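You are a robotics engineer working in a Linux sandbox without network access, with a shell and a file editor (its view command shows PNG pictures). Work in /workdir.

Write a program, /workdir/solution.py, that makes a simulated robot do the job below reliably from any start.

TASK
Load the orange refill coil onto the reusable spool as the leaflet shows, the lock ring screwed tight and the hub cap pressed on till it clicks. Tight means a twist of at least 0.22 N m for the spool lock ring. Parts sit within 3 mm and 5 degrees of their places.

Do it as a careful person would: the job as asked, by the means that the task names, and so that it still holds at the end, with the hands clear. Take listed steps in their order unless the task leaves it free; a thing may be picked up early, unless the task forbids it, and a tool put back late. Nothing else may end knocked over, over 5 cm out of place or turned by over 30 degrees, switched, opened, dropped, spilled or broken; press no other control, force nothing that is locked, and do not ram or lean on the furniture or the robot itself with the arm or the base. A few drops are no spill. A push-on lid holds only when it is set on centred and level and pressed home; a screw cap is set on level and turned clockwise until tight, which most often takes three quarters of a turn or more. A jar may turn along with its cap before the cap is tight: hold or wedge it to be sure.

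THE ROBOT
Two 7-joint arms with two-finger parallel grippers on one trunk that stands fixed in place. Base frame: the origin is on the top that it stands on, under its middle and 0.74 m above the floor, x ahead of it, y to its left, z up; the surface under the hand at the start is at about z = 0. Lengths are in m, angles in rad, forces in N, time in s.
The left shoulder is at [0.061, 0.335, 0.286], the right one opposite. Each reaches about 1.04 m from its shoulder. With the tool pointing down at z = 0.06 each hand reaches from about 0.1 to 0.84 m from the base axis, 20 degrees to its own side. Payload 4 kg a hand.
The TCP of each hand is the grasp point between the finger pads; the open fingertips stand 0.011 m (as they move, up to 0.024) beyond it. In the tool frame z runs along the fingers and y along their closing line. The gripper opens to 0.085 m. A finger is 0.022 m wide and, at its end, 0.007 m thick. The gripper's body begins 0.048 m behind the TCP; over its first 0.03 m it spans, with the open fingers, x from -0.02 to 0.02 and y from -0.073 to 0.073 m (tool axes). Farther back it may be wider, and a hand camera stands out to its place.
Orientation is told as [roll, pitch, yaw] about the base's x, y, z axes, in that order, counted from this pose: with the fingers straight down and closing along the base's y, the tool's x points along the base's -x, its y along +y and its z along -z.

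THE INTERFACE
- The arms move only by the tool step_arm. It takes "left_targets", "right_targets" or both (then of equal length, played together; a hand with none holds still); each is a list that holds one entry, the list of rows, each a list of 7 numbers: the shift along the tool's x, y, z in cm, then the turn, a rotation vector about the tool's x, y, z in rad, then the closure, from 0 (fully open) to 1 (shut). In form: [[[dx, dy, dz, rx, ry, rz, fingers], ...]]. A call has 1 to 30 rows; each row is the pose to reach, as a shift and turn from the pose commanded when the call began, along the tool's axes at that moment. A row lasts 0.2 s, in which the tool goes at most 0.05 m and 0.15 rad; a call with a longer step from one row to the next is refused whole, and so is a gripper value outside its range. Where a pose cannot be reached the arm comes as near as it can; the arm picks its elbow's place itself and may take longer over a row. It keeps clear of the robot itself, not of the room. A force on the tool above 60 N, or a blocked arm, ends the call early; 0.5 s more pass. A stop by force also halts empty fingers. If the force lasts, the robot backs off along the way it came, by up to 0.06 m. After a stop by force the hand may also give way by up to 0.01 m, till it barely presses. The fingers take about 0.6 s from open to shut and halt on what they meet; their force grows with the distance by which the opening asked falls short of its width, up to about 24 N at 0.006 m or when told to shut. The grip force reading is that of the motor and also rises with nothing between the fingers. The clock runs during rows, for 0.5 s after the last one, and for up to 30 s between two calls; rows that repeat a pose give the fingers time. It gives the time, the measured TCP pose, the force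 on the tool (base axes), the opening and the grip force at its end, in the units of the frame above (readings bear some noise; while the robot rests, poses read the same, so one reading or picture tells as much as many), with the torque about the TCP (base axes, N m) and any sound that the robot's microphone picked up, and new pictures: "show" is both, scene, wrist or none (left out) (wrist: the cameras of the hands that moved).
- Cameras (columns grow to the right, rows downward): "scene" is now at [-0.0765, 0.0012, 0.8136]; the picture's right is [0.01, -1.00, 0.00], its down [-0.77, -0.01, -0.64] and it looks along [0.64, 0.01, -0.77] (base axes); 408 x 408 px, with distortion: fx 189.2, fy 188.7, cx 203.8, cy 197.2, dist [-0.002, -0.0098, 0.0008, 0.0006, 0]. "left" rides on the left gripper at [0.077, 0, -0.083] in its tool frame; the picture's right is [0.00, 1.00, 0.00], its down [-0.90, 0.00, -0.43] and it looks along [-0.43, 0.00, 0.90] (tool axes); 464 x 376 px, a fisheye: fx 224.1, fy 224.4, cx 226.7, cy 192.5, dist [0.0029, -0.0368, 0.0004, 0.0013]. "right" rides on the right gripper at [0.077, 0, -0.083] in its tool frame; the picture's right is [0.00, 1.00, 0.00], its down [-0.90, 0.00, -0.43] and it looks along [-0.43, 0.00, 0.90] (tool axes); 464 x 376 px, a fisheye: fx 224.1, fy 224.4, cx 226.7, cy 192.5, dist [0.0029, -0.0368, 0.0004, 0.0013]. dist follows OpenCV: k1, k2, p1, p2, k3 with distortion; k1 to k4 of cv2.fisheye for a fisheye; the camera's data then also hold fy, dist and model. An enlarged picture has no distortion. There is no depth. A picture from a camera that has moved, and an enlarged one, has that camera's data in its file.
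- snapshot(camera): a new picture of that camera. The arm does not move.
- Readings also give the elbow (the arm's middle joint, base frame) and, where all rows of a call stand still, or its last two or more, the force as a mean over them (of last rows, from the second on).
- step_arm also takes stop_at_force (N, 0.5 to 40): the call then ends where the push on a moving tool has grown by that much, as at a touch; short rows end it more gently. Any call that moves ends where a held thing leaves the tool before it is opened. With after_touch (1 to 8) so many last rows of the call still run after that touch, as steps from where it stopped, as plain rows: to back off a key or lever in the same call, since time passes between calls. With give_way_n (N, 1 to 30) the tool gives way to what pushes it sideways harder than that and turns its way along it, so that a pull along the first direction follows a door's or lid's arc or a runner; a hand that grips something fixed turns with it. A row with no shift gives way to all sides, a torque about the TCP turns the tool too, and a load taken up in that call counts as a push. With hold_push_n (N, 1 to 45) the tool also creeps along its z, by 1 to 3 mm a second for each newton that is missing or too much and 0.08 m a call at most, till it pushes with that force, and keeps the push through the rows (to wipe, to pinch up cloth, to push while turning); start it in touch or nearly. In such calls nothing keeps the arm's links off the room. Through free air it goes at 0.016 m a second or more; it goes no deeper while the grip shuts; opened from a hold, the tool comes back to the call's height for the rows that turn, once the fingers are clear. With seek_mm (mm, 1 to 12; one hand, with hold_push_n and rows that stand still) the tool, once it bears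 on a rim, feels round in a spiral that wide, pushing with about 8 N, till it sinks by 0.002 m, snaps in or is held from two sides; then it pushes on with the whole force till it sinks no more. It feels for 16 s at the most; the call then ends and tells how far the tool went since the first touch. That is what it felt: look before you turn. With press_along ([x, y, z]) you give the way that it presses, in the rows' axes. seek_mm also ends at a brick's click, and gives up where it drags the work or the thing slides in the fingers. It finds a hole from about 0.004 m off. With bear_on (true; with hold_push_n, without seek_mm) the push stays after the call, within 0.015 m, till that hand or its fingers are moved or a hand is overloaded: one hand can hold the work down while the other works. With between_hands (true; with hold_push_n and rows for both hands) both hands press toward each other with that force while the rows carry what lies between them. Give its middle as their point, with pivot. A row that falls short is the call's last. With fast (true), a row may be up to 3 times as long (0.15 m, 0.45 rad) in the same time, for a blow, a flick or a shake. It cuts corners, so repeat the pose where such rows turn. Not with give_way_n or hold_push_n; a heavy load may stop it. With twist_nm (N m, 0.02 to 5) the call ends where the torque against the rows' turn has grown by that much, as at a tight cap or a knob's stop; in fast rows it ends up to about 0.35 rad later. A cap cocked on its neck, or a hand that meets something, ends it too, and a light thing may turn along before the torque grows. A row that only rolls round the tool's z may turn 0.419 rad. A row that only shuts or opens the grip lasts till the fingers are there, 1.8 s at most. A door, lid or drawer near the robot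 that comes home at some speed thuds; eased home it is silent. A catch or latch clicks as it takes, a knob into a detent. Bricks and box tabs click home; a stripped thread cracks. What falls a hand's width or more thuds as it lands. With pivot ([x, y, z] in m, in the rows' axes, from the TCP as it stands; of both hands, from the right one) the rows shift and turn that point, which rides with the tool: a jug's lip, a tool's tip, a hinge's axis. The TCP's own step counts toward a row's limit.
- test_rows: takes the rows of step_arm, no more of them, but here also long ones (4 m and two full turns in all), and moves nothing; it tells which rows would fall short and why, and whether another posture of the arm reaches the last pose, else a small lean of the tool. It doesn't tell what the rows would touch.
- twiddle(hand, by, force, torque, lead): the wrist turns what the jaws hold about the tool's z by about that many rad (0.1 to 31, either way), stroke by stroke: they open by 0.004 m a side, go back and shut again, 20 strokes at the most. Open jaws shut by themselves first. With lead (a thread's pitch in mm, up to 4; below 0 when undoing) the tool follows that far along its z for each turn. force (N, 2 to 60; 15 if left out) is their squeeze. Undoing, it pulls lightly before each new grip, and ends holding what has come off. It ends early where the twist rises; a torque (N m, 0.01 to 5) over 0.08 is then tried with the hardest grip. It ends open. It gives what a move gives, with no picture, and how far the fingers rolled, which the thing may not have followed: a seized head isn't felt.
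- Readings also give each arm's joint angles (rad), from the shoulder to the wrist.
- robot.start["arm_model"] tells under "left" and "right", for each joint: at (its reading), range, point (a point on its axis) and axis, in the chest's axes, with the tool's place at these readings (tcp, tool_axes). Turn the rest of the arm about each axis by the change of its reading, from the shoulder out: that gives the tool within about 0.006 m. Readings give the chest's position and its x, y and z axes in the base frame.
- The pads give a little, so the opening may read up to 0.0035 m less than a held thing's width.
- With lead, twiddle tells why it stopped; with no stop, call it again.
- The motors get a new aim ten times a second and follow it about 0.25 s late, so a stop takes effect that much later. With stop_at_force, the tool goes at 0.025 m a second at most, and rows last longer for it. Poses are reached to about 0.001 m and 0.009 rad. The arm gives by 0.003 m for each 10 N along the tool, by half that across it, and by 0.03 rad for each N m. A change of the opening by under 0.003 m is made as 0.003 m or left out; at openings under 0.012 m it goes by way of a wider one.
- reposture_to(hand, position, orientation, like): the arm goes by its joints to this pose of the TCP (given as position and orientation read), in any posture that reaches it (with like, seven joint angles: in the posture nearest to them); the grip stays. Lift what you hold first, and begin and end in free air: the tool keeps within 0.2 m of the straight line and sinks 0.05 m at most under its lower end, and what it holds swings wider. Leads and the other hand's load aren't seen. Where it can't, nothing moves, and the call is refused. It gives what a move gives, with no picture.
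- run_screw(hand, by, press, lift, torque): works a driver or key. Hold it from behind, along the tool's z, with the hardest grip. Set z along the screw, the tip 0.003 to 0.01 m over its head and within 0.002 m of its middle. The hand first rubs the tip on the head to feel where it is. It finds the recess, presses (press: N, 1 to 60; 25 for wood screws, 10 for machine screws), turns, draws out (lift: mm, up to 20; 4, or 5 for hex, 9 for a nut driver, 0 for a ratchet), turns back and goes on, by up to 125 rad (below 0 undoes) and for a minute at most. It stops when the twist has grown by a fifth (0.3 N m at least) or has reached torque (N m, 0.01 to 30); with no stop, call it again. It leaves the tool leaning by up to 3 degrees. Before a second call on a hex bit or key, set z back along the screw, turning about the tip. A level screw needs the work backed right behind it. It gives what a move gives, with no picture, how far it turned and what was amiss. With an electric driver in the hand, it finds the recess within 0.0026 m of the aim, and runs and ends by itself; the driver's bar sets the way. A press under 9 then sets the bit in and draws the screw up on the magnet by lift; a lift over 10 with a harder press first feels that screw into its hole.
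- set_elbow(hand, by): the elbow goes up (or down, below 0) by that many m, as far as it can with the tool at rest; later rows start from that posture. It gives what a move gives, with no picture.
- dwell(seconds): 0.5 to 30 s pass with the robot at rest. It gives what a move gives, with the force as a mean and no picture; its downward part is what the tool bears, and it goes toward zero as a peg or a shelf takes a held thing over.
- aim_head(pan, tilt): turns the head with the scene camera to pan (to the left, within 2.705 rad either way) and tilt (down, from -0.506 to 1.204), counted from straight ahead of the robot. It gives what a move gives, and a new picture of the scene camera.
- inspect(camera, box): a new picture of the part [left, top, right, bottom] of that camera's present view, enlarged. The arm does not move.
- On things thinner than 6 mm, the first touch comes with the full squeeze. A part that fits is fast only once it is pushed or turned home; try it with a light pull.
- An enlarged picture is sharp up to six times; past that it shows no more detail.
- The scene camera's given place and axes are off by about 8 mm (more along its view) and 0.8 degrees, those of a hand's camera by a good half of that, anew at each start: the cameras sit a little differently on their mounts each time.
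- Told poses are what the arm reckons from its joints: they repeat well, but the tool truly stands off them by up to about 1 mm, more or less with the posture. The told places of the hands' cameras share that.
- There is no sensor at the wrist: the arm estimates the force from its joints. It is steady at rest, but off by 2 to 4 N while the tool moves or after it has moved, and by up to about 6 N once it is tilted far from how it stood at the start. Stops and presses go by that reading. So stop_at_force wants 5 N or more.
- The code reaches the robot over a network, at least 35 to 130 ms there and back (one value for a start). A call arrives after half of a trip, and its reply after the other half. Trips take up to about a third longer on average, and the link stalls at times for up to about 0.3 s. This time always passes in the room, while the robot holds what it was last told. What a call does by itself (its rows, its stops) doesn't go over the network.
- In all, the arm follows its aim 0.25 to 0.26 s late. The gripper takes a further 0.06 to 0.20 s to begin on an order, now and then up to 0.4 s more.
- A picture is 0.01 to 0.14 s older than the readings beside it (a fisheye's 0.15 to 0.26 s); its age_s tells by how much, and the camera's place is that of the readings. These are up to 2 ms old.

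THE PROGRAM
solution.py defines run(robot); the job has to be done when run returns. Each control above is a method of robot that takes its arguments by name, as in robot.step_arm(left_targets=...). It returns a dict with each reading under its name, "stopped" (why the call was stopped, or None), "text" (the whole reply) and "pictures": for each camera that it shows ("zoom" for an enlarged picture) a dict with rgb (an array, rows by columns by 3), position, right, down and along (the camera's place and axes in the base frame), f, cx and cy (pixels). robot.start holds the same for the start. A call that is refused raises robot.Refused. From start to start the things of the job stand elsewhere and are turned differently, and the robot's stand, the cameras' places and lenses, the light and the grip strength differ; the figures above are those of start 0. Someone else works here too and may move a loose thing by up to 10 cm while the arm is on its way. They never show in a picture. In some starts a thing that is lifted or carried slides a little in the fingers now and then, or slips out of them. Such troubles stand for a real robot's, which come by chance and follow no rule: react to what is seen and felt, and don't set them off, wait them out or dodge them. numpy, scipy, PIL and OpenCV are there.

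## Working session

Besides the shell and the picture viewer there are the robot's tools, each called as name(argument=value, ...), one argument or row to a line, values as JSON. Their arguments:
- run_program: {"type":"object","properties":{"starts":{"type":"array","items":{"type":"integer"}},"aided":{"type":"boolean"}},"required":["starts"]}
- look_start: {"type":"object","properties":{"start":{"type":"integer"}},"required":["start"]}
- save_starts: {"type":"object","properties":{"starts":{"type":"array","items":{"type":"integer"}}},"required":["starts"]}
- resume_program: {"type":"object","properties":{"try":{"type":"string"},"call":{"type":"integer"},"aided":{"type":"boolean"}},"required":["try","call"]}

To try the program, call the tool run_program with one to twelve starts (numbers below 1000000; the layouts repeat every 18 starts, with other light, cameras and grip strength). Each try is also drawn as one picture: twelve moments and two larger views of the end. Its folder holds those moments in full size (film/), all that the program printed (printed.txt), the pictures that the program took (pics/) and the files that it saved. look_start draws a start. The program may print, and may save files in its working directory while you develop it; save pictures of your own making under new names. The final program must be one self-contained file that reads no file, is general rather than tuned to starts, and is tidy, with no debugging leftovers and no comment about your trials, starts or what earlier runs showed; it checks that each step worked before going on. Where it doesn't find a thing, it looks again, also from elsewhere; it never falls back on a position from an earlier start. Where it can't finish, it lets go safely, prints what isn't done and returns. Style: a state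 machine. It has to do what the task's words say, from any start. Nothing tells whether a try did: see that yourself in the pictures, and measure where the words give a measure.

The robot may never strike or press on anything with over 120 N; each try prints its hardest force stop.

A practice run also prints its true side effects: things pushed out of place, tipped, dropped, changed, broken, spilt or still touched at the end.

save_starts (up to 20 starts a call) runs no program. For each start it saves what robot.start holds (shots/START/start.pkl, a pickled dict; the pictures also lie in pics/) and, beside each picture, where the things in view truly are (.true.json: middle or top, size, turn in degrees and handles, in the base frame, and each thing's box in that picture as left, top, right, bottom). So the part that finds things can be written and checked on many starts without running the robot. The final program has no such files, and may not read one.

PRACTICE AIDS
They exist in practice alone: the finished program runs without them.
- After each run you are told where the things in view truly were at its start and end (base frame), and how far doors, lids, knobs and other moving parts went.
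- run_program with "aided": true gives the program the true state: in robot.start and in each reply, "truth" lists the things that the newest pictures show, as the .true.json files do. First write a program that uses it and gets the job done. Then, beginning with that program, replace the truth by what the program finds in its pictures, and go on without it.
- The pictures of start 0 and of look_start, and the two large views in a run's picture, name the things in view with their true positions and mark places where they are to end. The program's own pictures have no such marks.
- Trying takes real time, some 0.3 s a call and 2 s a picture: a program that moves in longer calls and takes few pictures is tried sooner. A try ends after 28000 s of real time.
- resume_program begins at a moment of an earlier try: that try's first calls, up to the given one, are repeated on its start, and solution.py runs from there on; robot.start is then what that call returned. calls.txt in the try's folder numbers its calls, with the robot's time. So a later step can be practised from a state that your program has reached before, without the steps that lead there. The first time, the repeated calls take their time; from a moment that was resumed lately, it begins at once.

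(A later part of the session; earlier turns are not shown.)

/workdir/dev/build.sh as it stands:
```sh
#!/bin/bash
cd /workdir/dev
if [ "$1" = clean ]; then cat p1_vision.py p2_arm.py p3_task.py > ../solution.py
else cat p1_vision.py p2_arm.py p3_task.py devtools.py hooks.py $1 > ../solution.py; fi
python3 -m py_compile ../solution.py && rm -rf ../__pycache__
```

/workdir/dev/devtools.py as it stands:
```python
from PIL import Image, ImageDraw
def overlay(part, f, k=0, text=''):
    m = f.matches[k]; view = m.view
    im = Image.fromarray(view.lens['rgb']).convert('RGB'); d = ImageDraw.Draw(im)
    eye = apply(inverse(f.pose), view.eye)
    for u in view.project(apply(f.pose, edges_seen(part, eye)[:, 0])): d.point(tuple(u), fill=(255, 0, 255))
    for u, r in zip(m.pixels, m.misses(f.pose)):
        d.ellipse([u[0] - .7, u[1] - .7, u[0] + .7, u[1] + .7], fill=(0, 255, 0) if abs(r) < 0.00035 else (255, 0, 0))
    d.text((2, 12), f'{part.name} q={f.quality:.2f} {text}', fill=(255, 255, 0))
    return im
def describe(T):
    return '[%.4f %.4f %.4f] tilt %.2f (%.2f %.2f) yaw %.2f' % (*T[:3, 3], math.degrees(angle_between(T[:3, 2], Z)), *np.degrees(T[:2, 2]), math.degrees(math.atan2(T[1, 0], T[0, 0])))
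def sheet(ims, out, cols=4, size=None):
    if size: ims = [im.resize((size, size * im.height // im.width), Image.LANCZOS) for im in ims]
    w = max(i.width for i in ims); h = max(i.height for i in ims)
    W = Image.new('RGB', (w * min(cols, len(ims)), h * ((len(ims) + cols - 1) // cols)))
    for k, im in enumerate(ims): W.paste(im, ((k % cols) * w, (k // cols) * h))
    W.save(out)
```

```bash
cd /workdir/dev; sed -n 1,330p p3_task.py
```

```text
# ---------------------------------------------------------------- the job

TRIES = 12              # setbacks borne for one part
PITCH = 0.0025          # of the lock ring's thread
TIGHT = 0.22            # N m
TWIST = 0.35            # N m to which the lock ring is run down, to be sure of that
HARDEST_PRESS = 52      # N
HIGHEST_COST = 14       # of a way to take a part or to put it down
MEETING = (0.55, 0, 0.2)    # where one hand gives a part to the other
SHIFTS = [frame(circle(0.002, 0, angle)) for angle in np.radians([0, 180, 90, 270])]
TURNS = [spin(angle) for angle in (0.06, -0.06, 0.12, -0.12, 0.18, -0.18)]
SWEEP = [np.array((x, y, 0)) for y in (0.2, 0.45, -0.2, -0.45) for x in (0.48, 0.68)]


class Refill:
    """The job as a state machine: each state is a method that returns the next one, or raises Setback."""

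    def __init__(self, robot):
        self.link = Link(robot)
        self.left, self.right = Hand(self.link, 'left'), Hand(self.link, 'right')
        self.hand = self.right
        self.scene_lens = None
        self.scene_error = np.zeros(3)
        self.spool = self.board = None      # poses
        self.todo = list(STEPS)
        self.setbacks = 0                   # with the present part
        self.spots = []                     # where it is still to be looked for
        self.clutter = []                   # (part, pose) of what lies about
        self.place = self.views = None      # its pose, and the pictures that gave it
        self.grip = None                    # its pose in the hand
        self.seat = None                    # its pose on the spool
        self.tight = False                  # whether the lock ring was felt to be so

    def run(self):
        state = self.begin
        while state:
            try:
                state = state()
            except Setback as setback:
                self.setbacks += 1
                print(f'{self.part.name}: {setback}')
                state = self.recover if self.setbacks < TRIES else self.finish

    @property
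    def part(self):
        return self.todo[0]

    @property
    def other_hand(self):
        return self.left if self.hand is self.right else self.right

    def change_to(self, hand):
        if hand is not self.hand:
            self.hand.park()
            self.hand = hand

    def stack(self, with_body=True):
        """The spool with the parts that are fitted so far."""
        solids = [solid for part in STEPS if part not in self.todo for solid in part.seated_solids]
        return Stack(self.spool, solids + list(BODY.solids if with_body else ()))

    def begin(self):
        for hand in (self.right, self.left):
            self.hand = hand
            hand.unwind()
        return self.find_spool

    # ------------------------------------------------------------ looking

    def overview(self):
        """Two pictures of the table from the head, with the arms out of the way."""
        for hand in (self.hand, self.left, self.right):
            hand.park()
        if self.scene_lens is None:
            self.scene_lens = self.link.call('aim_head', pan=0.0, tilt=0.85)['pictures']['scene']
        (x0, y0), (x1, y1) = WORK_AREA
        views = []
        for ys in ((y0, 0.12), (-0.12, y1)):
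            pixels = View(self.scene_lens).project(np.array([(x, y, 0) for x in (x0, x1) for y in ys]))
            view = View(self.link.enlarge('scene', self.scene_lens, pixels))
            view.base = frame(-self.scene_error) @ view.base
            views.append(view)
        return views

    def find_spool(self):
        """Finds the spool body, and with it how each hand's camera sits on its mount."""
        views = self.overview()
        wheels = [pose[:3, 3] for pose in ranked(found for view in views for found in find_wheels(view, WORK_AREA))]
        sweep = [np.array((0.52, y, BOARD_TOP)) for y in (0, 0.15, -0.15)]
        for spot in sorted(wheels[:3], key=lambda middle: abs(middle[1])) + sweep:
            self.hand = self.left
            body = self.calibrate(spot)
            if body is not None:
                break
        else:
            raise Setback('the spool body is not to be seen')
        self.change_to(self.right)
        body = self.calibrate(body[:3, 3])
        if body is None:
            raise Setback('the right hand does not see the spool body')
        seen = [middle for middle in wheels if apart(middle, body[:3, 3]) < 0.04]
        if seen:
            self.scene_error = self.scene_error + (seen[0] - body[:3, 3]) * (1, 1, 0)
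        self.board = min((body, body @ spin(math.pi)), key=lambda board: self.brightness(views, apply(board, RAILS)))
        self.spool, self.setbacks = body, 0
        return self.find_part

    def brightness(self, views, points):
        """Of the darkest strip near some points in pictures from the head."""
        view = max(views, key=lambda view: view.shows(points).sum())
        return min(sample(view.rgb, view.project(points + side * Y)).mean() for side in np.arange(-0.03, 0.03, 0.003))

    def calibrate(self, middle):
        """The pose of the spool body if it stands near middle, from pictures that the hand takes all round it."""
        hand, fits = self.hand, []
        for twist, aside in ((-1.6, 0), (0, 0), (1.6, 0), (0.8, 0.06)):
            over = hand.upright((*middle[:2], 0.15), hand.side * twist) @ frame(-aside * X)
            hand.go(over) if fits else hand.travel(over)
            wheels = [] if fits else ranked(find_wheels(hand.wide_view(), around(middle, 0.09)))
            middle = min((pose[:3, 3] for pose in wheels), key=lambda point: apart(point, middle), default=middle)
            view = hand.close_view(middle + circle(0.078, 0.02, ROUND))
            wheels = ranked(find_wheels(view, around(middle, 0.04)))
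            if not wheels:
                return None
            first = heading(fits[0].pose if fits else wheels[0])
            turned = wrap(heading(wheels[0]) - first, math.pi / 3)
            found = fit(BODY, frame(wheels[0][:3, 3]) @ spin(first + turned), [view])
            if not (found.good and fit(HUB, found.pose, [view], FINE[1:], SLIDING).good):
                return None
            fits.append(found)
            middle = found.pose[:3, 3]
        body, miss = calibrate(hand, fits, standing(middle, first))
        views = [found.matches[0].view for found in fits]
        return best_turn(BODY, body, views, np.radians([-60, 0, 60])) if miss < 0.0005 else None

    def sightings(self, views, part, area):
        """Rough poses of what may be a part, the likeliest first. The leaflet's drawings do not count."""
        if part is FLANGE:
            found = [item for view in views for item in find_wheels(view, area)]
        else:
            ring = [(RING.radius + 0.003, RING.seat - 0.003, RING.seat + RING.height + 0.003)]
            ignored = Stack(self.spool, ring if part is CAP and RING not in self.todo else [])
            found = [item for view in views for item in find_blobs(view, part, area, ignored)]
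        poses = []
        for pose in ranked(found):
            if self.into_leaflet(pose[:3, 3]) < -0.01 and all(apart(pose[:3, 3], other[:3, 3]) > 0.03 for other in poses):
                poses.append(pose)
        return poses

    def note_clutter(self, views, area):
        """Brings the list of loose parts up to date within an area."""
        def inside(pose):
            return np.all(pose[:2, 3] > area[0]) and np.all(pose[:2, 3] < area[1])
        self.clutter = [(part, pose) for part, pose in self.clutter if part in self.todo[1:] and not inside(pose)]
        self.clutter += [(part, pose) for part in self.todo[1:] for pose in self.sightings(views, part, area)[:2]
                         if apart(pose[:3, 3], self.spool[:3, 3]) > 0.05]

    def find_part(self):
        """Lists where to look for the next part: where the head sees it, on the spool, then all over the table."""
        views = self.overview()
        self.note_clutter(views, WORK_AREA)
        spots = [pose[:3, 3] for pose in self.sightings(views, self.part, WORK_AREA)[:3]]
        self.spots = spots + [self.spool[:3, 3]] + SWEEP
        return self.measure_part

    def look_down(self, point, twist):
        near_spool = apart(point, self.spool[:3, 3]) < 0.13
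        self.hand.opening = FULL_OPENING
        self.hand.travel(self.hand.upright((*point[:2], TRAVEL_HEIGHT + 0.03 * near_spool), twist))

    def other_twist(self):
        """A twist from which the hand's camera looks from another side."""
        twist = self.hand.twist()
        return twist - math.copysign(1.4, twist)

    def guesses_near(self, view, point):
        """Rough poses of the part near a point."""
        poses = self.sightings([view], self.part, around(point, 0.13))
        poses.sort(key=lambda pose: apart(pose[:3, 3], point))
        if apart(point, self.spool[:3, 3]) > 0.16:
            return poses[:1]
        if self.part is FLANGE:
            return ranked(find_leaning_wheels(view, point))[:8] + poses[:1]
        return poses[:1]

    def measure_part(self):
        """Looks at the next spot from two sides, and fits the part to the pictures."""
        if not self.spots:
            raise Setback('it is not to be seen')
        part, spot = self.part, self.spots.pop(0)
        self.change_to(self.left if spot[1] > self.spool[1, 3] + 0.02 else self.right)
        hand, views, guesses = self.hand, [], []
        while len(views) < 2:
            self.look_down(spot, self.other_twist() if views else np.clip(hand.twist(), -1.2, 1.2))
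            wide = hand.wide_view()
            guesses.append(self.guesses_near(wide, spot))
            if not guesses[-1]:
                return self.measure_part
            self.note_clutter([wide], around(spot, 0.15))
            views.append(hand.close_view(part.room(part.centred(part.middle(guesses[-1][0])), 1.5)))
            spot = guesses[-1][0][:3, 3]
        if part is FLANGE:
            guesses = guesses[0] + guesses[1]
        else:
            middle = crossing([view.eye for view in views], [part.middle(poses[0]) for poses in guesses])
            guesses = [part.centred(middle, axes) for axes in leanings(0.52, math.pi / 2)]
        found = best_fit(part, guesses, views, self.stack())
        if not found.good:
            return self.measure_part
        self.place, self.views = found.pose, views
        return self.check if self.on_its_way_home(found.pose) else self.pick

    def on_its_way_home(self, pose):
        """Whether the part is on the spool so that it need not be taken off again."""
        off = inverse(self.nearest_seat(pose)) @ pose
        most = {RING: 0.010, CAPSULE: 0.03, CAP: 0.006}.get(self.part, 0.0025)
        keyed = self.part is not FLANGE or off[0, 0] > math.cos(0.087)
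        return apart(self.part.middle(off), 0 * Z) < 0.003 and tilt(off) < 0.087 and -0.004 < off[2, 3] < most and keyed

    def seats(self):
        count = self.part.order or 36
        return [self.spool @ frame(self.part.seat * Z) @ spin(2 * math.pi * k / count) for k in range(count)]

    def nearest_seat(self, pose):
        return max(self.seats(), key=lambda seat: seat[:3, 0] @ pose[:3, 0])

    def look_at_spool(self, guess):
        """Looks from two sides at a place where the spool may be. Gives the pictures, and its pose or None."""
        views = []
        while len(views) < 2:
            self.look_down(guess[:3, 3], self.other_twist() if views else np.clip(self.hand.twist(), -1.6, 1.6))
            views.append(self.hand.close_view(apply(guess, surface([(0.072, 0, 0.07)]))))
        hider = Stack(guess, self.stack(with_body=False).solids + self.part.seated_solids)
        found = steady_fit(UNDER_COIL if FLANGE in self.todo else UNDER_FLANGE, guess, views, hider)
        if not found.good:
            return views, None
        pose = found.pose @ spin(heading(guess) - heading(found.pose)) if found.part is UNDER_COIL else found.pose
        if tilt(pose) < 0.03:
            pose = standing(pose[:3, 3], heading(pose))
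        hub = fit(HUB, pose, views, FINE[1:], SLIDING, hider)
        return views, hub.pose if hub.good else pose

    def survey(self):
        """Finds where the spool stands now: at its old place, or else near that. Gives the pictures of it."""
        views, pose = self.look_at_spool(self.spool)
        if pose is None:
            wide, area = self.hand.wide_view(), around(self.spool[:3, 3], 0.12)
            face = frame(Z * (BOARD_TOP + 0.004 + FLANGE.seat * (FLANGE not in self.todo)))
            found = find_blobs(wide, COIL, area) if self.part is FLANGE else find_wheels(wide, area, face)
            for other in ranked(found)[:1]:
                turned = wrap(heading(other) - heading(self.spool), math.pi / 3) * (self.part is not FLANGE)
                if apart(other[:3, 3], self.spool[:3, 3]) > 0.008:
                    new_views, pose = self.look_at_spool(standing(other[:3, 3], heading(self.spool) + turned))
                    views = views if pose is None else new_views
        self.spool = self.spool if pose is None else pose
        return views

    # ------------------------------------------------------------ keeping clear

    def into_leaflet(self, points):
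        """How far points reach into the room of the leaflet's stand, which leans back from the board's near edge."""
        x, y, z = np.moveaxis(points, -1, 0)
        return np.minimum(np.minimum(self.board[0, 3] - 0.16 - 0.2 * z - x, 0.3 - np.abs(y)), 0.28 - z)

    def obstacles(self, middle, reach):
        """Points on the spool, the rails and the other loose parts within reach of middle."""
        points = [apply(self.spool, surface(self.stack().solids)), apply(self.board, RAILS)]
        points += [apply(pose, surface(part.solids)) for part, pose in self.clutter
                   if apart(pose[:3, 3], self.part.middle(self.place)) > 0.025]
        points = np.concatenate(points)
        return points[apart(points, middle) < reach]

    def ground(self, points):
        on_board = np.all(np.abs(apply(inverse(self.board), points)[..., :2]) < np.add(BOARD_HALF, 0.002), -1)
        return BOARD_TOP * on_board

    def crowding(self, points, obstacles):
        """A cost that grows as points come near the obstacles, the board, the table or the leaflet."""
        low = points[points[:, 2] < obstacles[:, 2].max(initial=0) + 0.02]
        gaps = low[:, None] - obstacles
        room = math.sqrt(np.min(gaps[..., 0] ** 2 + gaps[..., 1] ** 2 + np.maximum(gaps[..., 2], 0) ** 2, initial=1))
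        above = np.min(points[:, 2] - self.ground(points))
        return (1000 * max(0, 0.004 - room) + 30 * max(0, 0.02 - room) + 1000 * max(0, 0.0015 - above)
                + 200 * max(0, self.into_leaflet(points).max() + 0.01))

    def best_reachable(self, options, what):
        """The cheapest of some (cost, hand, tool pose, ...) that the hand's arm can take."""
        tried = []
        for option in sorted(options, key=lambda option: option[0]):
            cost, hand, tool = option[:3]
            if cost > HIGHEST_COST or len(tried) > 60:
                break
            if all(other is not hand or turn_between(tool, pose) > 0.2 for other, pose in tried):
                if hand.reaches(hand.way_to(tool @ frame(-0.04 * Z)) + [tool]):
                    return option[1:]
                tried.append((hand, tool))
        raise Setback(f'the arm finds no way to {what}')

    # ------------------------------------------------------------ taking and carrying

    def grips(self, pose):
        """Costs and tool poses, in the part's frame, of the ways to take it.

        A part is taken along its axis. One that leans far or lies on its side may be
        taken aslant; it is then stood upright and taken again.
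        """
        part, reach = self.part, finger_reach(self.part.grip_width)
        level = math.atan2(pose[2, 1], pose[2, 0])
        for side in (-1, 1) if part.grip_offset else (0,):
            for angle in level + np.radians(np.arange(0, 360, 10)):
                on_slot = 3 * max(0, abs(math.sin(angle)) - 0.7) * (part is FLANGE)
                for share in (1, 0.7):
                    height = part.height - share * part.grip_depth + reach
                    yield on_slot + 2 * (1 - share), spin(angle) @ frame((0, side * part.grip_offset, height), POINTING_DOWN)
            if tilt(pose) > 0.25 and part in (RING, CAPSULE, CAP):
                for angle in (level, level + math.pi):
                    for slant in np.radians([a for a in range(-90, 91, 10) if a]):
                        for beyond in (0.008, 0.004):
                            pads = spin(angle) @ frame(Z * max(part.height / 2, part.height - 0.014), turn(slant * Y))
                            yield 2 + 1.5 * slant ** 2 - 100 * beyond, pads @ frame((reach - beyond) * Z, POINTING_DOWN)

    def choose_grip(self):
        """The hand that is to take the part, and its pose there."""
        part = self.part
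        obstacles = self.obstacles(self.place[:3, 3], 0.3)
        closed, opened = hand_points(part.grip_width), hand_points(part.grip_width + 0.010)
        outside = np.concatenate([closed, opened, opened - 0.02 * Z])
        options, over = [], part.turned_over(self.place)
```

```bash
cd /workdir/dev; sed -n 331,622p p3_task.py; cat hooks.py; cat st.sh lg.sh
```

```text
        for pose in (self.place,) if part is FLANGE else (self.place, over):
            place = pose if part.ends_alike else self.place
            for cost, grip in self.grips(pose):
                tool = pose @ grip
                if tool[2, 2] < (0.05 if part is COIL else -0.45):
                    cost += self.crowding(apply(tool, outside), obstacles) + 3 * (place is not pose)
                    options += [(cost + hand.strain(tool) + 0.5 * (hand is not self.hand), hand, tool, place)
                                for hand in (self.left, self.right)]
        hand, tool, self.place = self.best_reachable(options, 'take it')
        return hand, tool

    def take(self, hand, tool):
        """Comes close, looks once more, and grasps the part."""
        part, grip = self.part, inverse(self.place) @ tool
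        hand.opening = part.grip_width + 0.012
        hand.travel(tool @ frame(-0.04 * Z), within=0.0015)
        view = hand.close_view(part.room(self.place, 1.2))
        if not fit(part, self.place, [view], FINE[1:], hider=self.stack()).good:
            raise Setback('it is no longer where it was seen')
        self.place = fit(part, self.place, self.views + [view], FINE, hider=self.stack()).pose
        if not hand.glide(self.place @ grip, step=0.01, stop_at_force=10) or hand.lag > 0.003:
            raise Setback('the fingers met something on their way to it')
        hand.grasp(part.grip_width)
        self.grip = inverse(hand.pose) @ self.place

    def pick(self):
        hand, tool = self.choose_grip()
        self.change_to(hand)
        self.take(hand, tool)
        hand.go(raised(hand.aim, 0.02), step=0.01)
        if abs(self.grip[2, 2]) < math.cos(0.15):
            return self.lay_down
        return self.carry if self.grip[2, 2] < 0 else self.turn_over

    def turn_over(self):
        """Holds out a part that lay upside down, for the other hand to take it by its top."""
        part, giver, taker = self.part, self.hand, self.other_hand
        self.carry_to(giver.upright(MEETING, np.clip(giver.twist(), -1.2, 1.2)))
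        giver.go(giver.sideways(MEETING, math.pi / 2))
        self.measure_grip()
        self.place = giver.pose @ self.grip
        top = part.height - part.grip_depth + finger_reach(part.grip_width)
        tools = [self.place @ spin(angle) @ frame(top * Z, POINTING_DOWN) for angle in ROUND]
        try:
            self.take(taker, min(tools, key=lambda tool: turn_between(tool, taker.sideways(MEETING, math.pi))))
            self.hand = taker
        finally:
            self.other_hand.let_go()
            self.other_hand.withdraw()
            self.other_hand.park()
        taker.go(taker.upright(taker.aim[:3, 3], taker.twist()))
        return self.carry

    def measure_grip(self):
        """Finds how the part sits in the fingers now, and tells how far it has slid."""
        part, hand = self.part, self.hand
        guess = hand.pose @ self.grip
        self.views = [hand.close_view(part.room(guess, 1 + 0.01 / part.radius))]
        found = steady_fit(part, guess, self.views)
        if not found.good:
            raise Setback('it has shifted in the fingers')
        self.grip = inverse(hand.pose) @ found.pose
        return difference(guess, found.pose)

    def carry_to(self, goal):
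        """Takes the part to a tool pose, well clear of what lies under the way but no higher than that."""
        hand = self.hand
        points = np.concatenate([hand_points(hand.width), apply(self.grip, surface(self.part.solids))])
        start, lifts = hand.aim, []
        height = min(start[2, 3], goal[2, 3])
        poses = [raised(pose, height - pose[2, 3]) for pose in [start] + hand.path([goal], 0.02)]
        for pose in poses:
            swept = apply(pose, points)
            obstacles = self.obstacles(pose[:3, 3], 0.2)
            over = (obstacles[:, 2] - swept[:, None, 2])[apart(swept[:, None], obstacles) < 0.025]
            lifts.append(max(0, over.max(initial=-1) + 0.01, BOARD_TOP + 0.025 - swept[:, 2].min()))
        lifts[0], lifts[-1] = max(lifts[0], start[2, 3] - height), max(lifts[-1], goal[2, 3] - height)
        lifts = [max(lift - 0.012 * max(0, abs(k - i) - 1) for k, lift in enumerate(lifts)) for i in range(len(lifts))]
        hand.go(*(raised(pose, lift) for pose, lift in zip(poses, lifts)), goal, step=0.025)

    def over_seat(self, height):
        return self.seat @ frame(height * Z) @ inverse(self.grip)

    def carry(self):
        """Brings the part over the hub, turned as it is to sit."""
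        part, hand = self.part, self.hand
        wanted = np.clip(hand.twist(), 0 if part is RING else -1.2, 1.2)
        self.seat = min(self.seats(), key=lambda seat: abs(hand.twist(seat @ inverse(self.grip)) - wanted))
        clear = max(top for _, _, top in self.stack().solids) + 0.010 - part.seat
        self.carry_to(self.over_seat(clear))
        for _ in range(3):
            slid = self.measure_grip()
            hand.go(self.over_seat(clear - 0.004), within=0.001)
            if slid < 0.004:
                break
        return {COIL: self.fit_coil, FLANGE: self.fit_flange, RING: self.fit_ring,
                CAPSULE: self.fit_capsule, CAP: self.fit_cap}[part]

    def lay_down(self):
        """Stands the held part on a free spot of the board."""
        part, hand = self.part, self.hand
        held = self.grip if self.grip[2, 2] < 0.1 else part.turned_over(self.grip)
        now = (hand.pose @ self.grip)[:3, 3]
        obstacles = self.obstacles(now, 1.0)
        spots = apply(self.board, [(x, y, 0) for x in np.linspace(-1, 1, 5) * (BOARD_HALF[0] - part.radius - 0.02)
                                   for y in np.linspace(-1, 1, 15) * (BOARD_HALF[1] - part.radius - 0.02)])
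        spots = sorted((spot for spot in spots if hand.side * (spot[1] - self.board[1, 3]) > 0), key=lambda spot: apart(spot, now)
                       + 10 * max(0, part.radius + 0.06 - apart(obstacles, spot).min()))[:3]
        outside, options = hand_points(hand.width + 0.012), []
        for rank, spot in enumerate(spots):
            for angle in np.radians(np.arange(0, 360, 15)):
                tool = frame(spot) @ spin(angle) @ inverse(held)
                points = apply(tool, outside)
                short = max(0, BOARD_TOP + 0.002 - points[:, 2].min())
                cost = 0.2 * rank + hand.strain(tool) + self.crowding(points + short * Z, obstacles)
                options.append((cost, hand, raised(tool, short)))
        _, tool = self.best_reachable(options, 'put it down')
        self.carry_to(raised(tool, 0.02))
        hand.glide(tool, step=0.004, stop_at_force=10)
        self.spots = [(hand.pose @ self.grip)[:3, 3]]
        hand.let_go()
        hand.withdraw()
        return self.measure_part

    # ------------------------------------------------------------ fitting

    def lower(self, height, step=0.004):
        """Lowers the part toward a height over its seat, and tells how far over the seat it has come to be."""
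        self.hand.glide(self.over_seat(height), step=step, stop_at_force=12)
        return (inverse(self.seat) @ self.hand.pose @ self.grip)[2, 3]

    def work_in(self, height, nudges):
        """Lowers the part to height. Where it stands on an edge, it is lifted and tried a little shifted or turned."""
        seat, nudges = self.seat, list(nudges)
        while (reached := self.lower(height)) > height + 0.0022:
            self.hand.glide(self.over_seat(reached + 0.003))
            if not nudges:
                raise Setback('it does not go on')
            self.seat = seat @ nudges.pop(0)
            self.hand.go(self.over_seat(reached + 0.003), within=0.001)

    def height_for_tips(self, tips):
        """How high over its seat the part is when the fingertips are at a height over the spool's underside."""
        ends = np.array([(x, 0, finger_reach(self.hand.width)) for x in (-0.011, 0.011)])
        return tips - self.part.seat - apply(inverse(self.grip), ends)[:, 2].min()

    def over_hub(self, height):
        """The tool's pose on the spool's axis, with the wrist turned as it is now."""
        axes = turn(swing(Z, self.spool[:3, 2])) @ self.hand.upright(0 * Z, self.hand.twist())[:3, :3]
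        return frame(apply(self.spool, height * Z), axes)

    def fit_coil(self):
        """The inner finger has no room beside the neck, so the coil is started on the drum and slides down the rest."""
        hand = self.hand
        self.work_in(max(0, self.height_for_tips(0.0705)), SHIFTS)
        outward = -math.copysign(0.001, self.grip[1, 3]) * Y
        hand.held_width, hand.opening = None, hand.width + 0.0035
        hand.play([hand.aim @ frame(outward)] * 3)
        hand.withdraw()
        return self.check

    def fit_flange(self):
        self.work_in(0.026, SHIFTS)
        self.work_in(0.007, TURNS)
        if self.lower(-0.002) > 0.0025:
            raise Setback('it does not go down on the keys')
        self.spool = self.seat @ frame(-FLANGE.seat * Z)
        self.hand.let_go()
        self.hand.withdraw()
        return self.check

    def fit_ring(self):
        """Sets the ring level on the thread and starts it by a quarter turn."""
        hand = self.hand
        self.work_in(0.009, SHIFTS)
        self.lower(0.004)
        hand.play([self.seat @ frame((0.004 - PITCH * angle / (2 * math.pi)) * Z) @ spin(-angle) @ inverse(self.grip)
                   for angle in np.linspace(0, math.pi / 2, 15)])
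        self.place = hand.pose @ self.grip
        hand.let_go()
        return self.tighten

    def tighten(self):
        """Runs the ring down its thread, then turns on with the hardest grip and feels the twist."""
        hand = self.hand
        gap = max(0, (inverse(self.spool) @ self.place)[2, 3] - RING.seat)
        height = RING.seat + gap + RING.height - RING.grip_depth + 0.001 + finger_reach(RING.grip_width)
        tool = self.over_hub(height)
        hand.opening = RING.grip_width + 0.012
        hand.go(raised(tool, max(0, hand.aim[2, 3] - tool[2, 3])), tool, step=0.02, within=0.001)
        to_go = 2 * math.pi * (gap + 0.003) / PITCH
        while to_go > 0.5:
            reply = self.link.call('twiddle', hand=hand.name, by=min(to_go, 31), force=20, torque=TWIST, lead=1000 * PITCH)
            hand.aim = hand.pose
            to_go = 0 if reply['stopped'] else to_go - max(reply['fingers rolled'], 1)
        hand.centre_wrist()
        hand.set_opening(0.0)
        twists = []
        for _ in range(7):
            hand.play([hand.aim @ spin(0.03), hand.aim @ spin(0.06)])
            twists.append(hand.read('wrist_torque')[2])
        hand.let_go()
        self.tight = np.mean(twists[2:]) - hand.read('wrist_torque')[2] > TIGHT + 0.03
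        hand.withdraw()
        return self.check

    def fit_capsule(self):
        self.work_in(BODY.height - CAPSULE.seat - 0.005, SHIFTS)
        self.lower(max(0, self.height_for_tips(BODY.height + 0.0015)))
        self.hand.let_go(0.006)
        self.hand.withdraw()
        return self.check

    def fit_cap(self):
        self.work_in(0.006, SHIFTS)
        self.lower(-0.001, step=0.002)
        self.hand.let_go()
        self.hand.withdraw()
        return self.press

    @property
    def clicked(self):
        return 'snap' in self.link.heard or 'click' in self.link.heard

    def press(self):
        """Presses on the middle of the part's top with shut fingers, harder and harder till it is home."""
        part, hand = self.part, self.hand
        home = self.over_hub(part.seat + part.height + finger_reach(0))
        above = raised(home, 0.035 if part is CAPSULE else 0.012)
        hand.opening = 0.0
        hand.travel(above, within=0.001)
        resting = hand.read('force')[2]
        for depth in np.arange(0.004, -0.04, -0.004):
            moved = hand.glide(raised(home, depth), step=0.002)
            push, gap = hand.read('force')[2] - resting, hand.pose[2, 3] - home[2, 3]
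            if not moved or push > HARDEST_PRESS - 6 or push > 10 and gap < 0.002 and (self.clicked or part is CAPSULE):
                break
        hand.go(above, step=0.01)
        return self.check

    def check(self):
        """Looks whether the part sits at its place, and chooses what is to be done next."""
        part = self.part
        views = self.survey()
        seat = self.seats()[0]
        if part.order:
            found = best_fit(part, [seat, raised(seat, 0.012)], views, self.stack())
        else:
            heights = {RING: (0, 0.007), CAPSULE: (0, 0.008, 0.016, 0.024), CAP: (0, 0.003)}[part]
            fits = [untilted_fit(part, raised(seat, height), views, self.stack()) for height in heights]
            found = better([item for item in fits if self.on_its_way_home(item.pose)] or fits)
        self.place = found.pose
        if not (found.good and coloured(part, found.pose, views) and self.on_its_way_home(found.pose)):
            state = self.find_part
        elif (inverse(seat) @ found.pose)[2, 3] > 0.0025 or not {RING: self.tight, CAP: self.clicked}.get(part, True):
            state = self.tighten if part is RING else self.press
        else:
            self.todo.pop(0)
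            self.setbacks, self.link.heard = 0, ''
            return self.find_part if self.todo else self.finish
        self.setbacks += 1
        return state if self.setbacks < TRIES else self.finish

    # ------------------------------------------------------------ setbacks and the end

    def free_hand(self):
        """Puts down what the hand holds, and draws it away."""
        hand = self.hand
        if hand.held_width:
            hand.withdraw()
            self.lay_down()
        else:
            hand.set_opening(hand.width + 0.008)
            hand.withdraw()

    def recover(self):
        """Frees the hand, and goes on from what the spool looks like now."""
        self.free_hand()
        return self.begin if self.spool is None else self.check

    def finish(self):
        if self.todo:
            with suppress(Setback):
                self.free_hand()
        for hand in (self.hand, self.left, self.right):
            with suppress(Setback):
                hand.park()
        print('not done: ' + ', '.join(part.name for part in self.todo) if self.todo else 'the spool is loaded')


def run(robot):
    Refill(robot).run()

# ---- development hooks
import pickle, traceback, sys, copy, time, os
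np.set_printoptions(precision=4, suppress=True, linewidth=200)
_SHOWN, _FITS, _JOB, _N, _STATES, _TRUTH = [], [], [], [0], {}, {}
import builtins
_LOG = open('log.txt', 'w') if __name__ != 'offline' else None
def print(*a, **k):
    line = ' '.join(map(str, a)); _LOG.write(line + '\n'); _LOG.flush()
    if not line.startswith((' ', '#', '==')): builtins.print(f'[{_N[0]}]', line)
def log(*a): print('#', *[round(float(x), 4) if isinstance(x, (float, np.floating)) else x for x in a])
def _true(name):
    t = [t for k, t in _TRUTH.items() if name in k]
    return 'TRUE %s yaw %s tilt %s' % (t[0]['centre'], t[0]['yaw'], t[0]['tilt']) if t else ''
def show(tag, part, f):
    log(tag, part.name, describe(f.pose), 'mid', part.middle(f.pose).round(4), 'q %.2f' % f.quality, f'[{len(_SHOWN)}]', _true(part.name))
    if f.matches: _SHOWN.append(overlay(part, f, -1, f'{tag} {len(_SHOWN)}'))
_call = Link.call
def _logged(self, control, **a):
    _N[0] += 1
    r = _call(self, control, **a)
    hs = [h for h in ('left', 'right') if h + '_targets' in a and control != 'test_rows' or a.get('hand') == h]
    if control == 'test_rows' and 'every' not in r['text']: print('  ', _N[0], 'test', r['text'][:110])
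    for h in hs:
        extra = [l for l in r['text'].split('\n') if not l.startswith(('time_s', 'left_', 'right_', 'chest', 'head p', 'left joints', 'right joints'))]
        opts = {k: v for k, v in a.items() if not k.endswith('targets') and k != 'hand'}
        print(f'  {_N[0]} {control[:5]} {h[0]} t={r["time_s"]}', r[h + '_position'], r[h + '_orientation'], 'F', r[h + '_force'], 'T', r[h + '_wrist_torque'], 'w', r[h + '_grip_width'], 'q3 %.1f q7 %.1f ez %.2f' % (r[h + '_joint angles'][2], r[h + '_joint angles'][6], r[h + '_elbow'][2]), opts or '', extra or '')
    if 'heard' in r['text']: print('heard', r['text'].split('heard')[1].split('\n')[0])
    for t in r.get('truth') or []: _TRUTH[t['name']] = t
    return r
Link.call = _logged
_vinit = View.__init__
def _view(self, picture, hand=None):
    _vinit(self, picture, hand)
    if _JOB:
        self.number = len(_FITS)
        _FITS.append(dict(call=_N[0], pic=picture, base=self.base, hand=hand and hand.name, mount=hand and hand.mount, width=hand and hand.width, truth=dict(_TRUTH), state=_JOB[0].now, part=_JOB[0].todo and _JOB[0].part.name, spool=_JOB[0].spool, grip=_JOB[0].grip))
View.__init__ = _view
_fit, _best, _DEPTH, _LAST = fit, best_fit, [0], []
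def fit(part, *a, **k):
    f = _fit(part, *a, **k)
    if not _DEPTH[0]: _LAST.append((sys._getframe(1).f_code.co_name, part, f))
    return f
def best_fit(part, *a, **k):
    _DEPTH[0] += 1; t = time.process_time()
    try: f = _best(part, *a, **k)
    finally: _DEPTH[0] -= 1
    if sys._getframe(1).f_code.co_name != 'calibrate': show('best %.1fs' % (time.process_time() - t), part, f)
    return f
_untilted = untilted_fit
def untilted_fit(part, *a, **k):
    _DEPTH[0] += 1
    try: f = _untilted(part, *a, **k)
    finally: _DEPTH[0] -= 1
    if not _DEPTH[0]: _LAST.append(('check', part, f))
    return f
_steady = steady_fit
def steady_fit(part, *a, **k):
    _DEPTH[0] += 1
    try: f = _steady(part, *a, **k)
    finally: _DEPTH[0] -= 1
    who = sys._getframe(1).f_code.co_name
    if who in ('check', '<listcomp>'): _LAST.append((who, part, f))
    else: show(who, part, f)
    return f
def _after(name, pickf):
    old = getattr(Refill, name)
    def new(self, *a, **k):
        _LAST.clear()
        try: return old(self, *a, **k)
        finally:
            for item in pickf(self, list(_LAST)): show(name, item[1], item[2])
            _LAST.clear()
    new.__name__ = name
    setattr(Refill, name, new)
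_after('take', lambda j, L: L[:1])
_after('check', lambda j, L: [i for i in L if i[2].pose is j.place])
_reach = Refill.best_reachable
def _reach2(self, options, what):
    o = _reach(self, options, what); log(what, o[0].name, 'cost %.2f of best %.2f' % (next(x[0] for x in options if x[1] is o[0] and x[2] is o[1]), min(x[0] for x in options)), 'twist, lean', o[0].twist_and_lean(o[1])); return o
Refill.best_reachable = _reach2
def _state_of(job):
    d = {k: v for k, v in job.__dict__.items() if k not in ('link', 'left', 'right', 'hand', 'todo', 'clutter', 'views', 'begin')}
    d['todo'] = [STEPS.index(p) for p in job.todo]; d['clutter'] = [(STEPS.index(p), T) for p, T in job.clutter]; d['hand'] = job.hand.name
    d['views'] = job.views and [v.number for v in job.views]
    for h in (job.left, job.right): d[h.name] = {k: v for k, v in h.__dict__.items() if k not in ('link', 'lens')}
    return copy.deepcopy(d)
def _wrap_state(name):
    old = getattr(Refill, name)
    def new(self):
        self.now = name
        print(f'== {name} ({self.todo and self.part.name}) after call {_N[0]}')
        _STATES[_N[0]] = _state_of(self)
        return old(self)
    new.__name__ = name
    setattr(Refill, name, new)
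for _name in 'begin find_spool find_part measure_part pick carry lay_down turn_over fit_coil fit_flange fit_ring tighten fit_capsule fit_cap press check recover finish'.split():
    if hasattr(Refill, _name): _wrap_state(_name)
def restore(robot, folder, call):
    d = pickle.load(open(f'/workdir/runs/{folder}/states.pkl', 'rb'))[call] if not isinstance(folder, bytes) else pickle.loads(folder)
    _N[0] = call + 3
    pics = {h: robot.snapshot(camera=h)['pictures'][h] for h in ('left', 'right')}
    r = robot.dwell(seconds=0.5)
    class R:
        start = {**r, 'pictures': pics}
        def __getattr__(s, k): return getattr(robot, k)
    job = Refill(R())
    for h in (job.left, job.right): h.__dict__.update(d.pop(h.name))
    d['todo'] = [STEPS[i] for i in d['todo']]; d['clutter'] = [(STEPS[i], T) for i, T in d['clutter']]; d['hand'] = getattr(job, d['hand']); d['views'] = []
    job.__dict__.update(d)
    return job
def make_job(robot): return Refill(robot)
def run(robot):
    job = make_job(robot); job.now = getattr(job, 'now', ''); _JOB.append(job)
    try:
        job.run()
    except Exception:
        print('CRASH', traceback.format_exc())
    if _SHOWN: sheet(_SHOWN, 'fits.png', 8, 235)
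    pickle.dump(_FITS, open('views.pkl', 'wb')); pickle.dump(_STATES, open('states.pkl', 'wb'))
    print('SUMMARY', job.todo and job.part.name, 'time', job.link.readings['time_s'])
#!/bin/bash
# states, fits, setbacks, sounds only
/workdir/dev/lg.sh "$@" | grep -E "^(==|#|[a-zA-Z])|heard|left the tool|FORCE|blocked|twidd|test" | grep -v "^== \(check\|carry\|find_part\|pick\|fit_\)" | sed -E 's/ mid \[[^]]*\]//; s/spool body/body/; s/desiccant //; s/refill //' | cut -c1-${W:-170}
#!/bin/bash
# compact log: lg.sh run from to
sed -E 's/ q3 .* ez [0-9.]+//; s/step_ //; s/; the commanded pose[^]]*//; s/\((left|right) hand\)//; s/the force on the tool changed by as much as was asked/FORCE/; s/stop_at_force/saf/' /workdir/runs/$1/log.txt | awk -v a=${2:-0} -v b=${3:-99999} '$1 ~ /^[0-9]+$/ {n=$1} n>=a && n<=b' | cut -c1-230
```

```bash
cd /workdir/dev; ./build.sh && wc -l ../solution.py; ls ../runs | tail -5; ./st.sh 018_start116 | tail -30
```

```text
1651 ../solution.py
015_start17
015_start8
016_start101
017_start16
018_start116
== measure_part (lock ring) after call 144
# best 0.1s lock ring [0.5817 0.2907 0.0105] tilt 0.51 (-0.45 0.23) yaw -2.67 q 1.00 [5] TRUE [0.582, 0.291, 0.015] yaw -28.0 tilt 0
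# take it left cost 0.00 of best 0.00 twist, lean (0.3468443431767212, array([-0.004 , -0.0079,  0.    ]))
# take lock ring [0.5813 0.2906 0.0089] tilt 0.42 (-0.40 0.12) yaw -2.67 q 1.00 [6] TRUE [0.582, 0.291, 0.015] yaw -28.0 tilt 0
# measure_grip lock ring [0.5099 -0.0704 0.0967] tilt 0.12 (-0.12 0.03) yaw -0.28 q 0.98 [7] TRUE [0.51, -0.071, 0.103] yaw -24.0 tilt 1
== tighten (lock ring) after call 167
  169 twidd l t=296.1 [0.5094, -0.0711, 0.0956] [0.003, -0.005, -0.767] F [0.0, -0.2, 0.4] T [-0.03, 0.04, -0.05] w 0.0697 {'by': np.float64(23.487635190023568), 'force':
  170 twidd l t=322.2 [0.5092, -0.0706, 0.0954] [-0.002, -0.005, 0.6] F [-0.2, -1.3, 0.7] T [0.2, -0.05, -0.19] w 0.0697 {'by': np.float64(8.826635190023568), 'force': 20
# look_at_spool body [0.5096 -0.0712 0.0087] tilt 0.00 (0.00 -0.00) yaw -2.27 q 0.91 [8] TRUE [0.51, -0.072, 0.048] yaw 89.0 tilt 0
# check lock ring [0.5095 -0.0711 0.0692] tilt 0.00 (0.00 0.00) yaw -2.29 q 0.97 [9] TRUE [0.51, -0.072, 0.076] yaw -36.0 tilt 0
== measure_part (capsule) after call 189
# best 0.1s capsule [0.5679 -0.4438 0.0089] tilt 0.16 (-0.16 0.01) yaw -1.46 q 1.00 [10] TRUE [0.567, -0.444, 0.035] yaw -135.0 tilt 0
# take it right cost 0.00 of best 0.00 twist, lean (-1.0829495843210175, array([-0.0003, -0.0028,  0.    ]))
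# take capsule [0.5685 -0.4434 0.0100] tilt 0.18 (0.12 -0.14) yaw -1.22 q 0.96 [11] TRUE [0.567, -0.444, 0.035] yaw -136.0 tilt 0
# measure_grip capsule [0.5094 -0.0710 0.0947] tilt 0.30 (-0.11 0.28) yaw -2.14 q 0.86 [12] TRUE [0.509, -0.072, 0.121] yaw -137.0 tilt 1
# look_at_spool body [0.5107 -0.0712 0.0090] tilt 0.00 (-0.00 0.00) yaw -1.15 q 0.81 [13] TRUE [0.51, -0.072, 0.048] yaw 89.0 tilt 0
# check capsule [0.5100 -0.0714 0.0422] tilt 0.00 (0.00 -0.00) yaw -1.17 q 0.73 [14] TRUE [0.51, -0.072, 0.068] yaw -138.0 tilt 0
== measure_part (hub cap) after call 219
# best 0.1s hub cap [0.4861 -0.4138 0.0089] tilt 0.95 (-0.79 0.53) yaw -0.54 q 1.00 [15] TRUE [0.485, -0.414, 0.018] yaw -53.0 tilt 0
# take it right cost 0.00 of best 0.00 twist, lean (-1.0550190604623886, array([-0.0092, -0.0139,  0.    ]))
# take hub cap [0.4860 -0.4139 0.0093] tilt 0.53 (-0.48 0.21) yaw -0.45 q 1.00 [16] TRUE [0.485, -0.413, 0.018] yaw -52.0 tilt 0
# measure_grip hub cap [0.5096 -0.0706 0.1039] tilt 0.20 (0.14 0.15) yaw -1.25 q 0.94 [17] TRUE [0.509, -0.071, 0.113] yaw -54.0 tilt 0
== press (hub cap) after call 241
  248 r t=416.9 [0.5099, -0.0718, 0.1257] [-0.005, -0.002, 2.716] F [-3.8, -2.0, 18.1] T [-0.12, 0.16, 0.09] w 0.0  ['heard: snap']
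heard : snap
# look_at_spool body [0.5102 -0.0714 0.0080] tilt 0.00 (0.00 -0.00) yaw -1.04 q 0.73 [18] TRUE [0.51, -0.072, 0.048] yaw 89.0 tilt 0
# check hub cap [0.5093 -0.0711 0.0816] tilt 0.00 (0.00 -0.00) yaw -1.00 q 0.83 [19] TRUE [0.51, -0.072, 0.092] yaw -54.0 tilt 0
== finish ([]) after call 253
the spool is loaded
SUMMARY [] time 425.0
```

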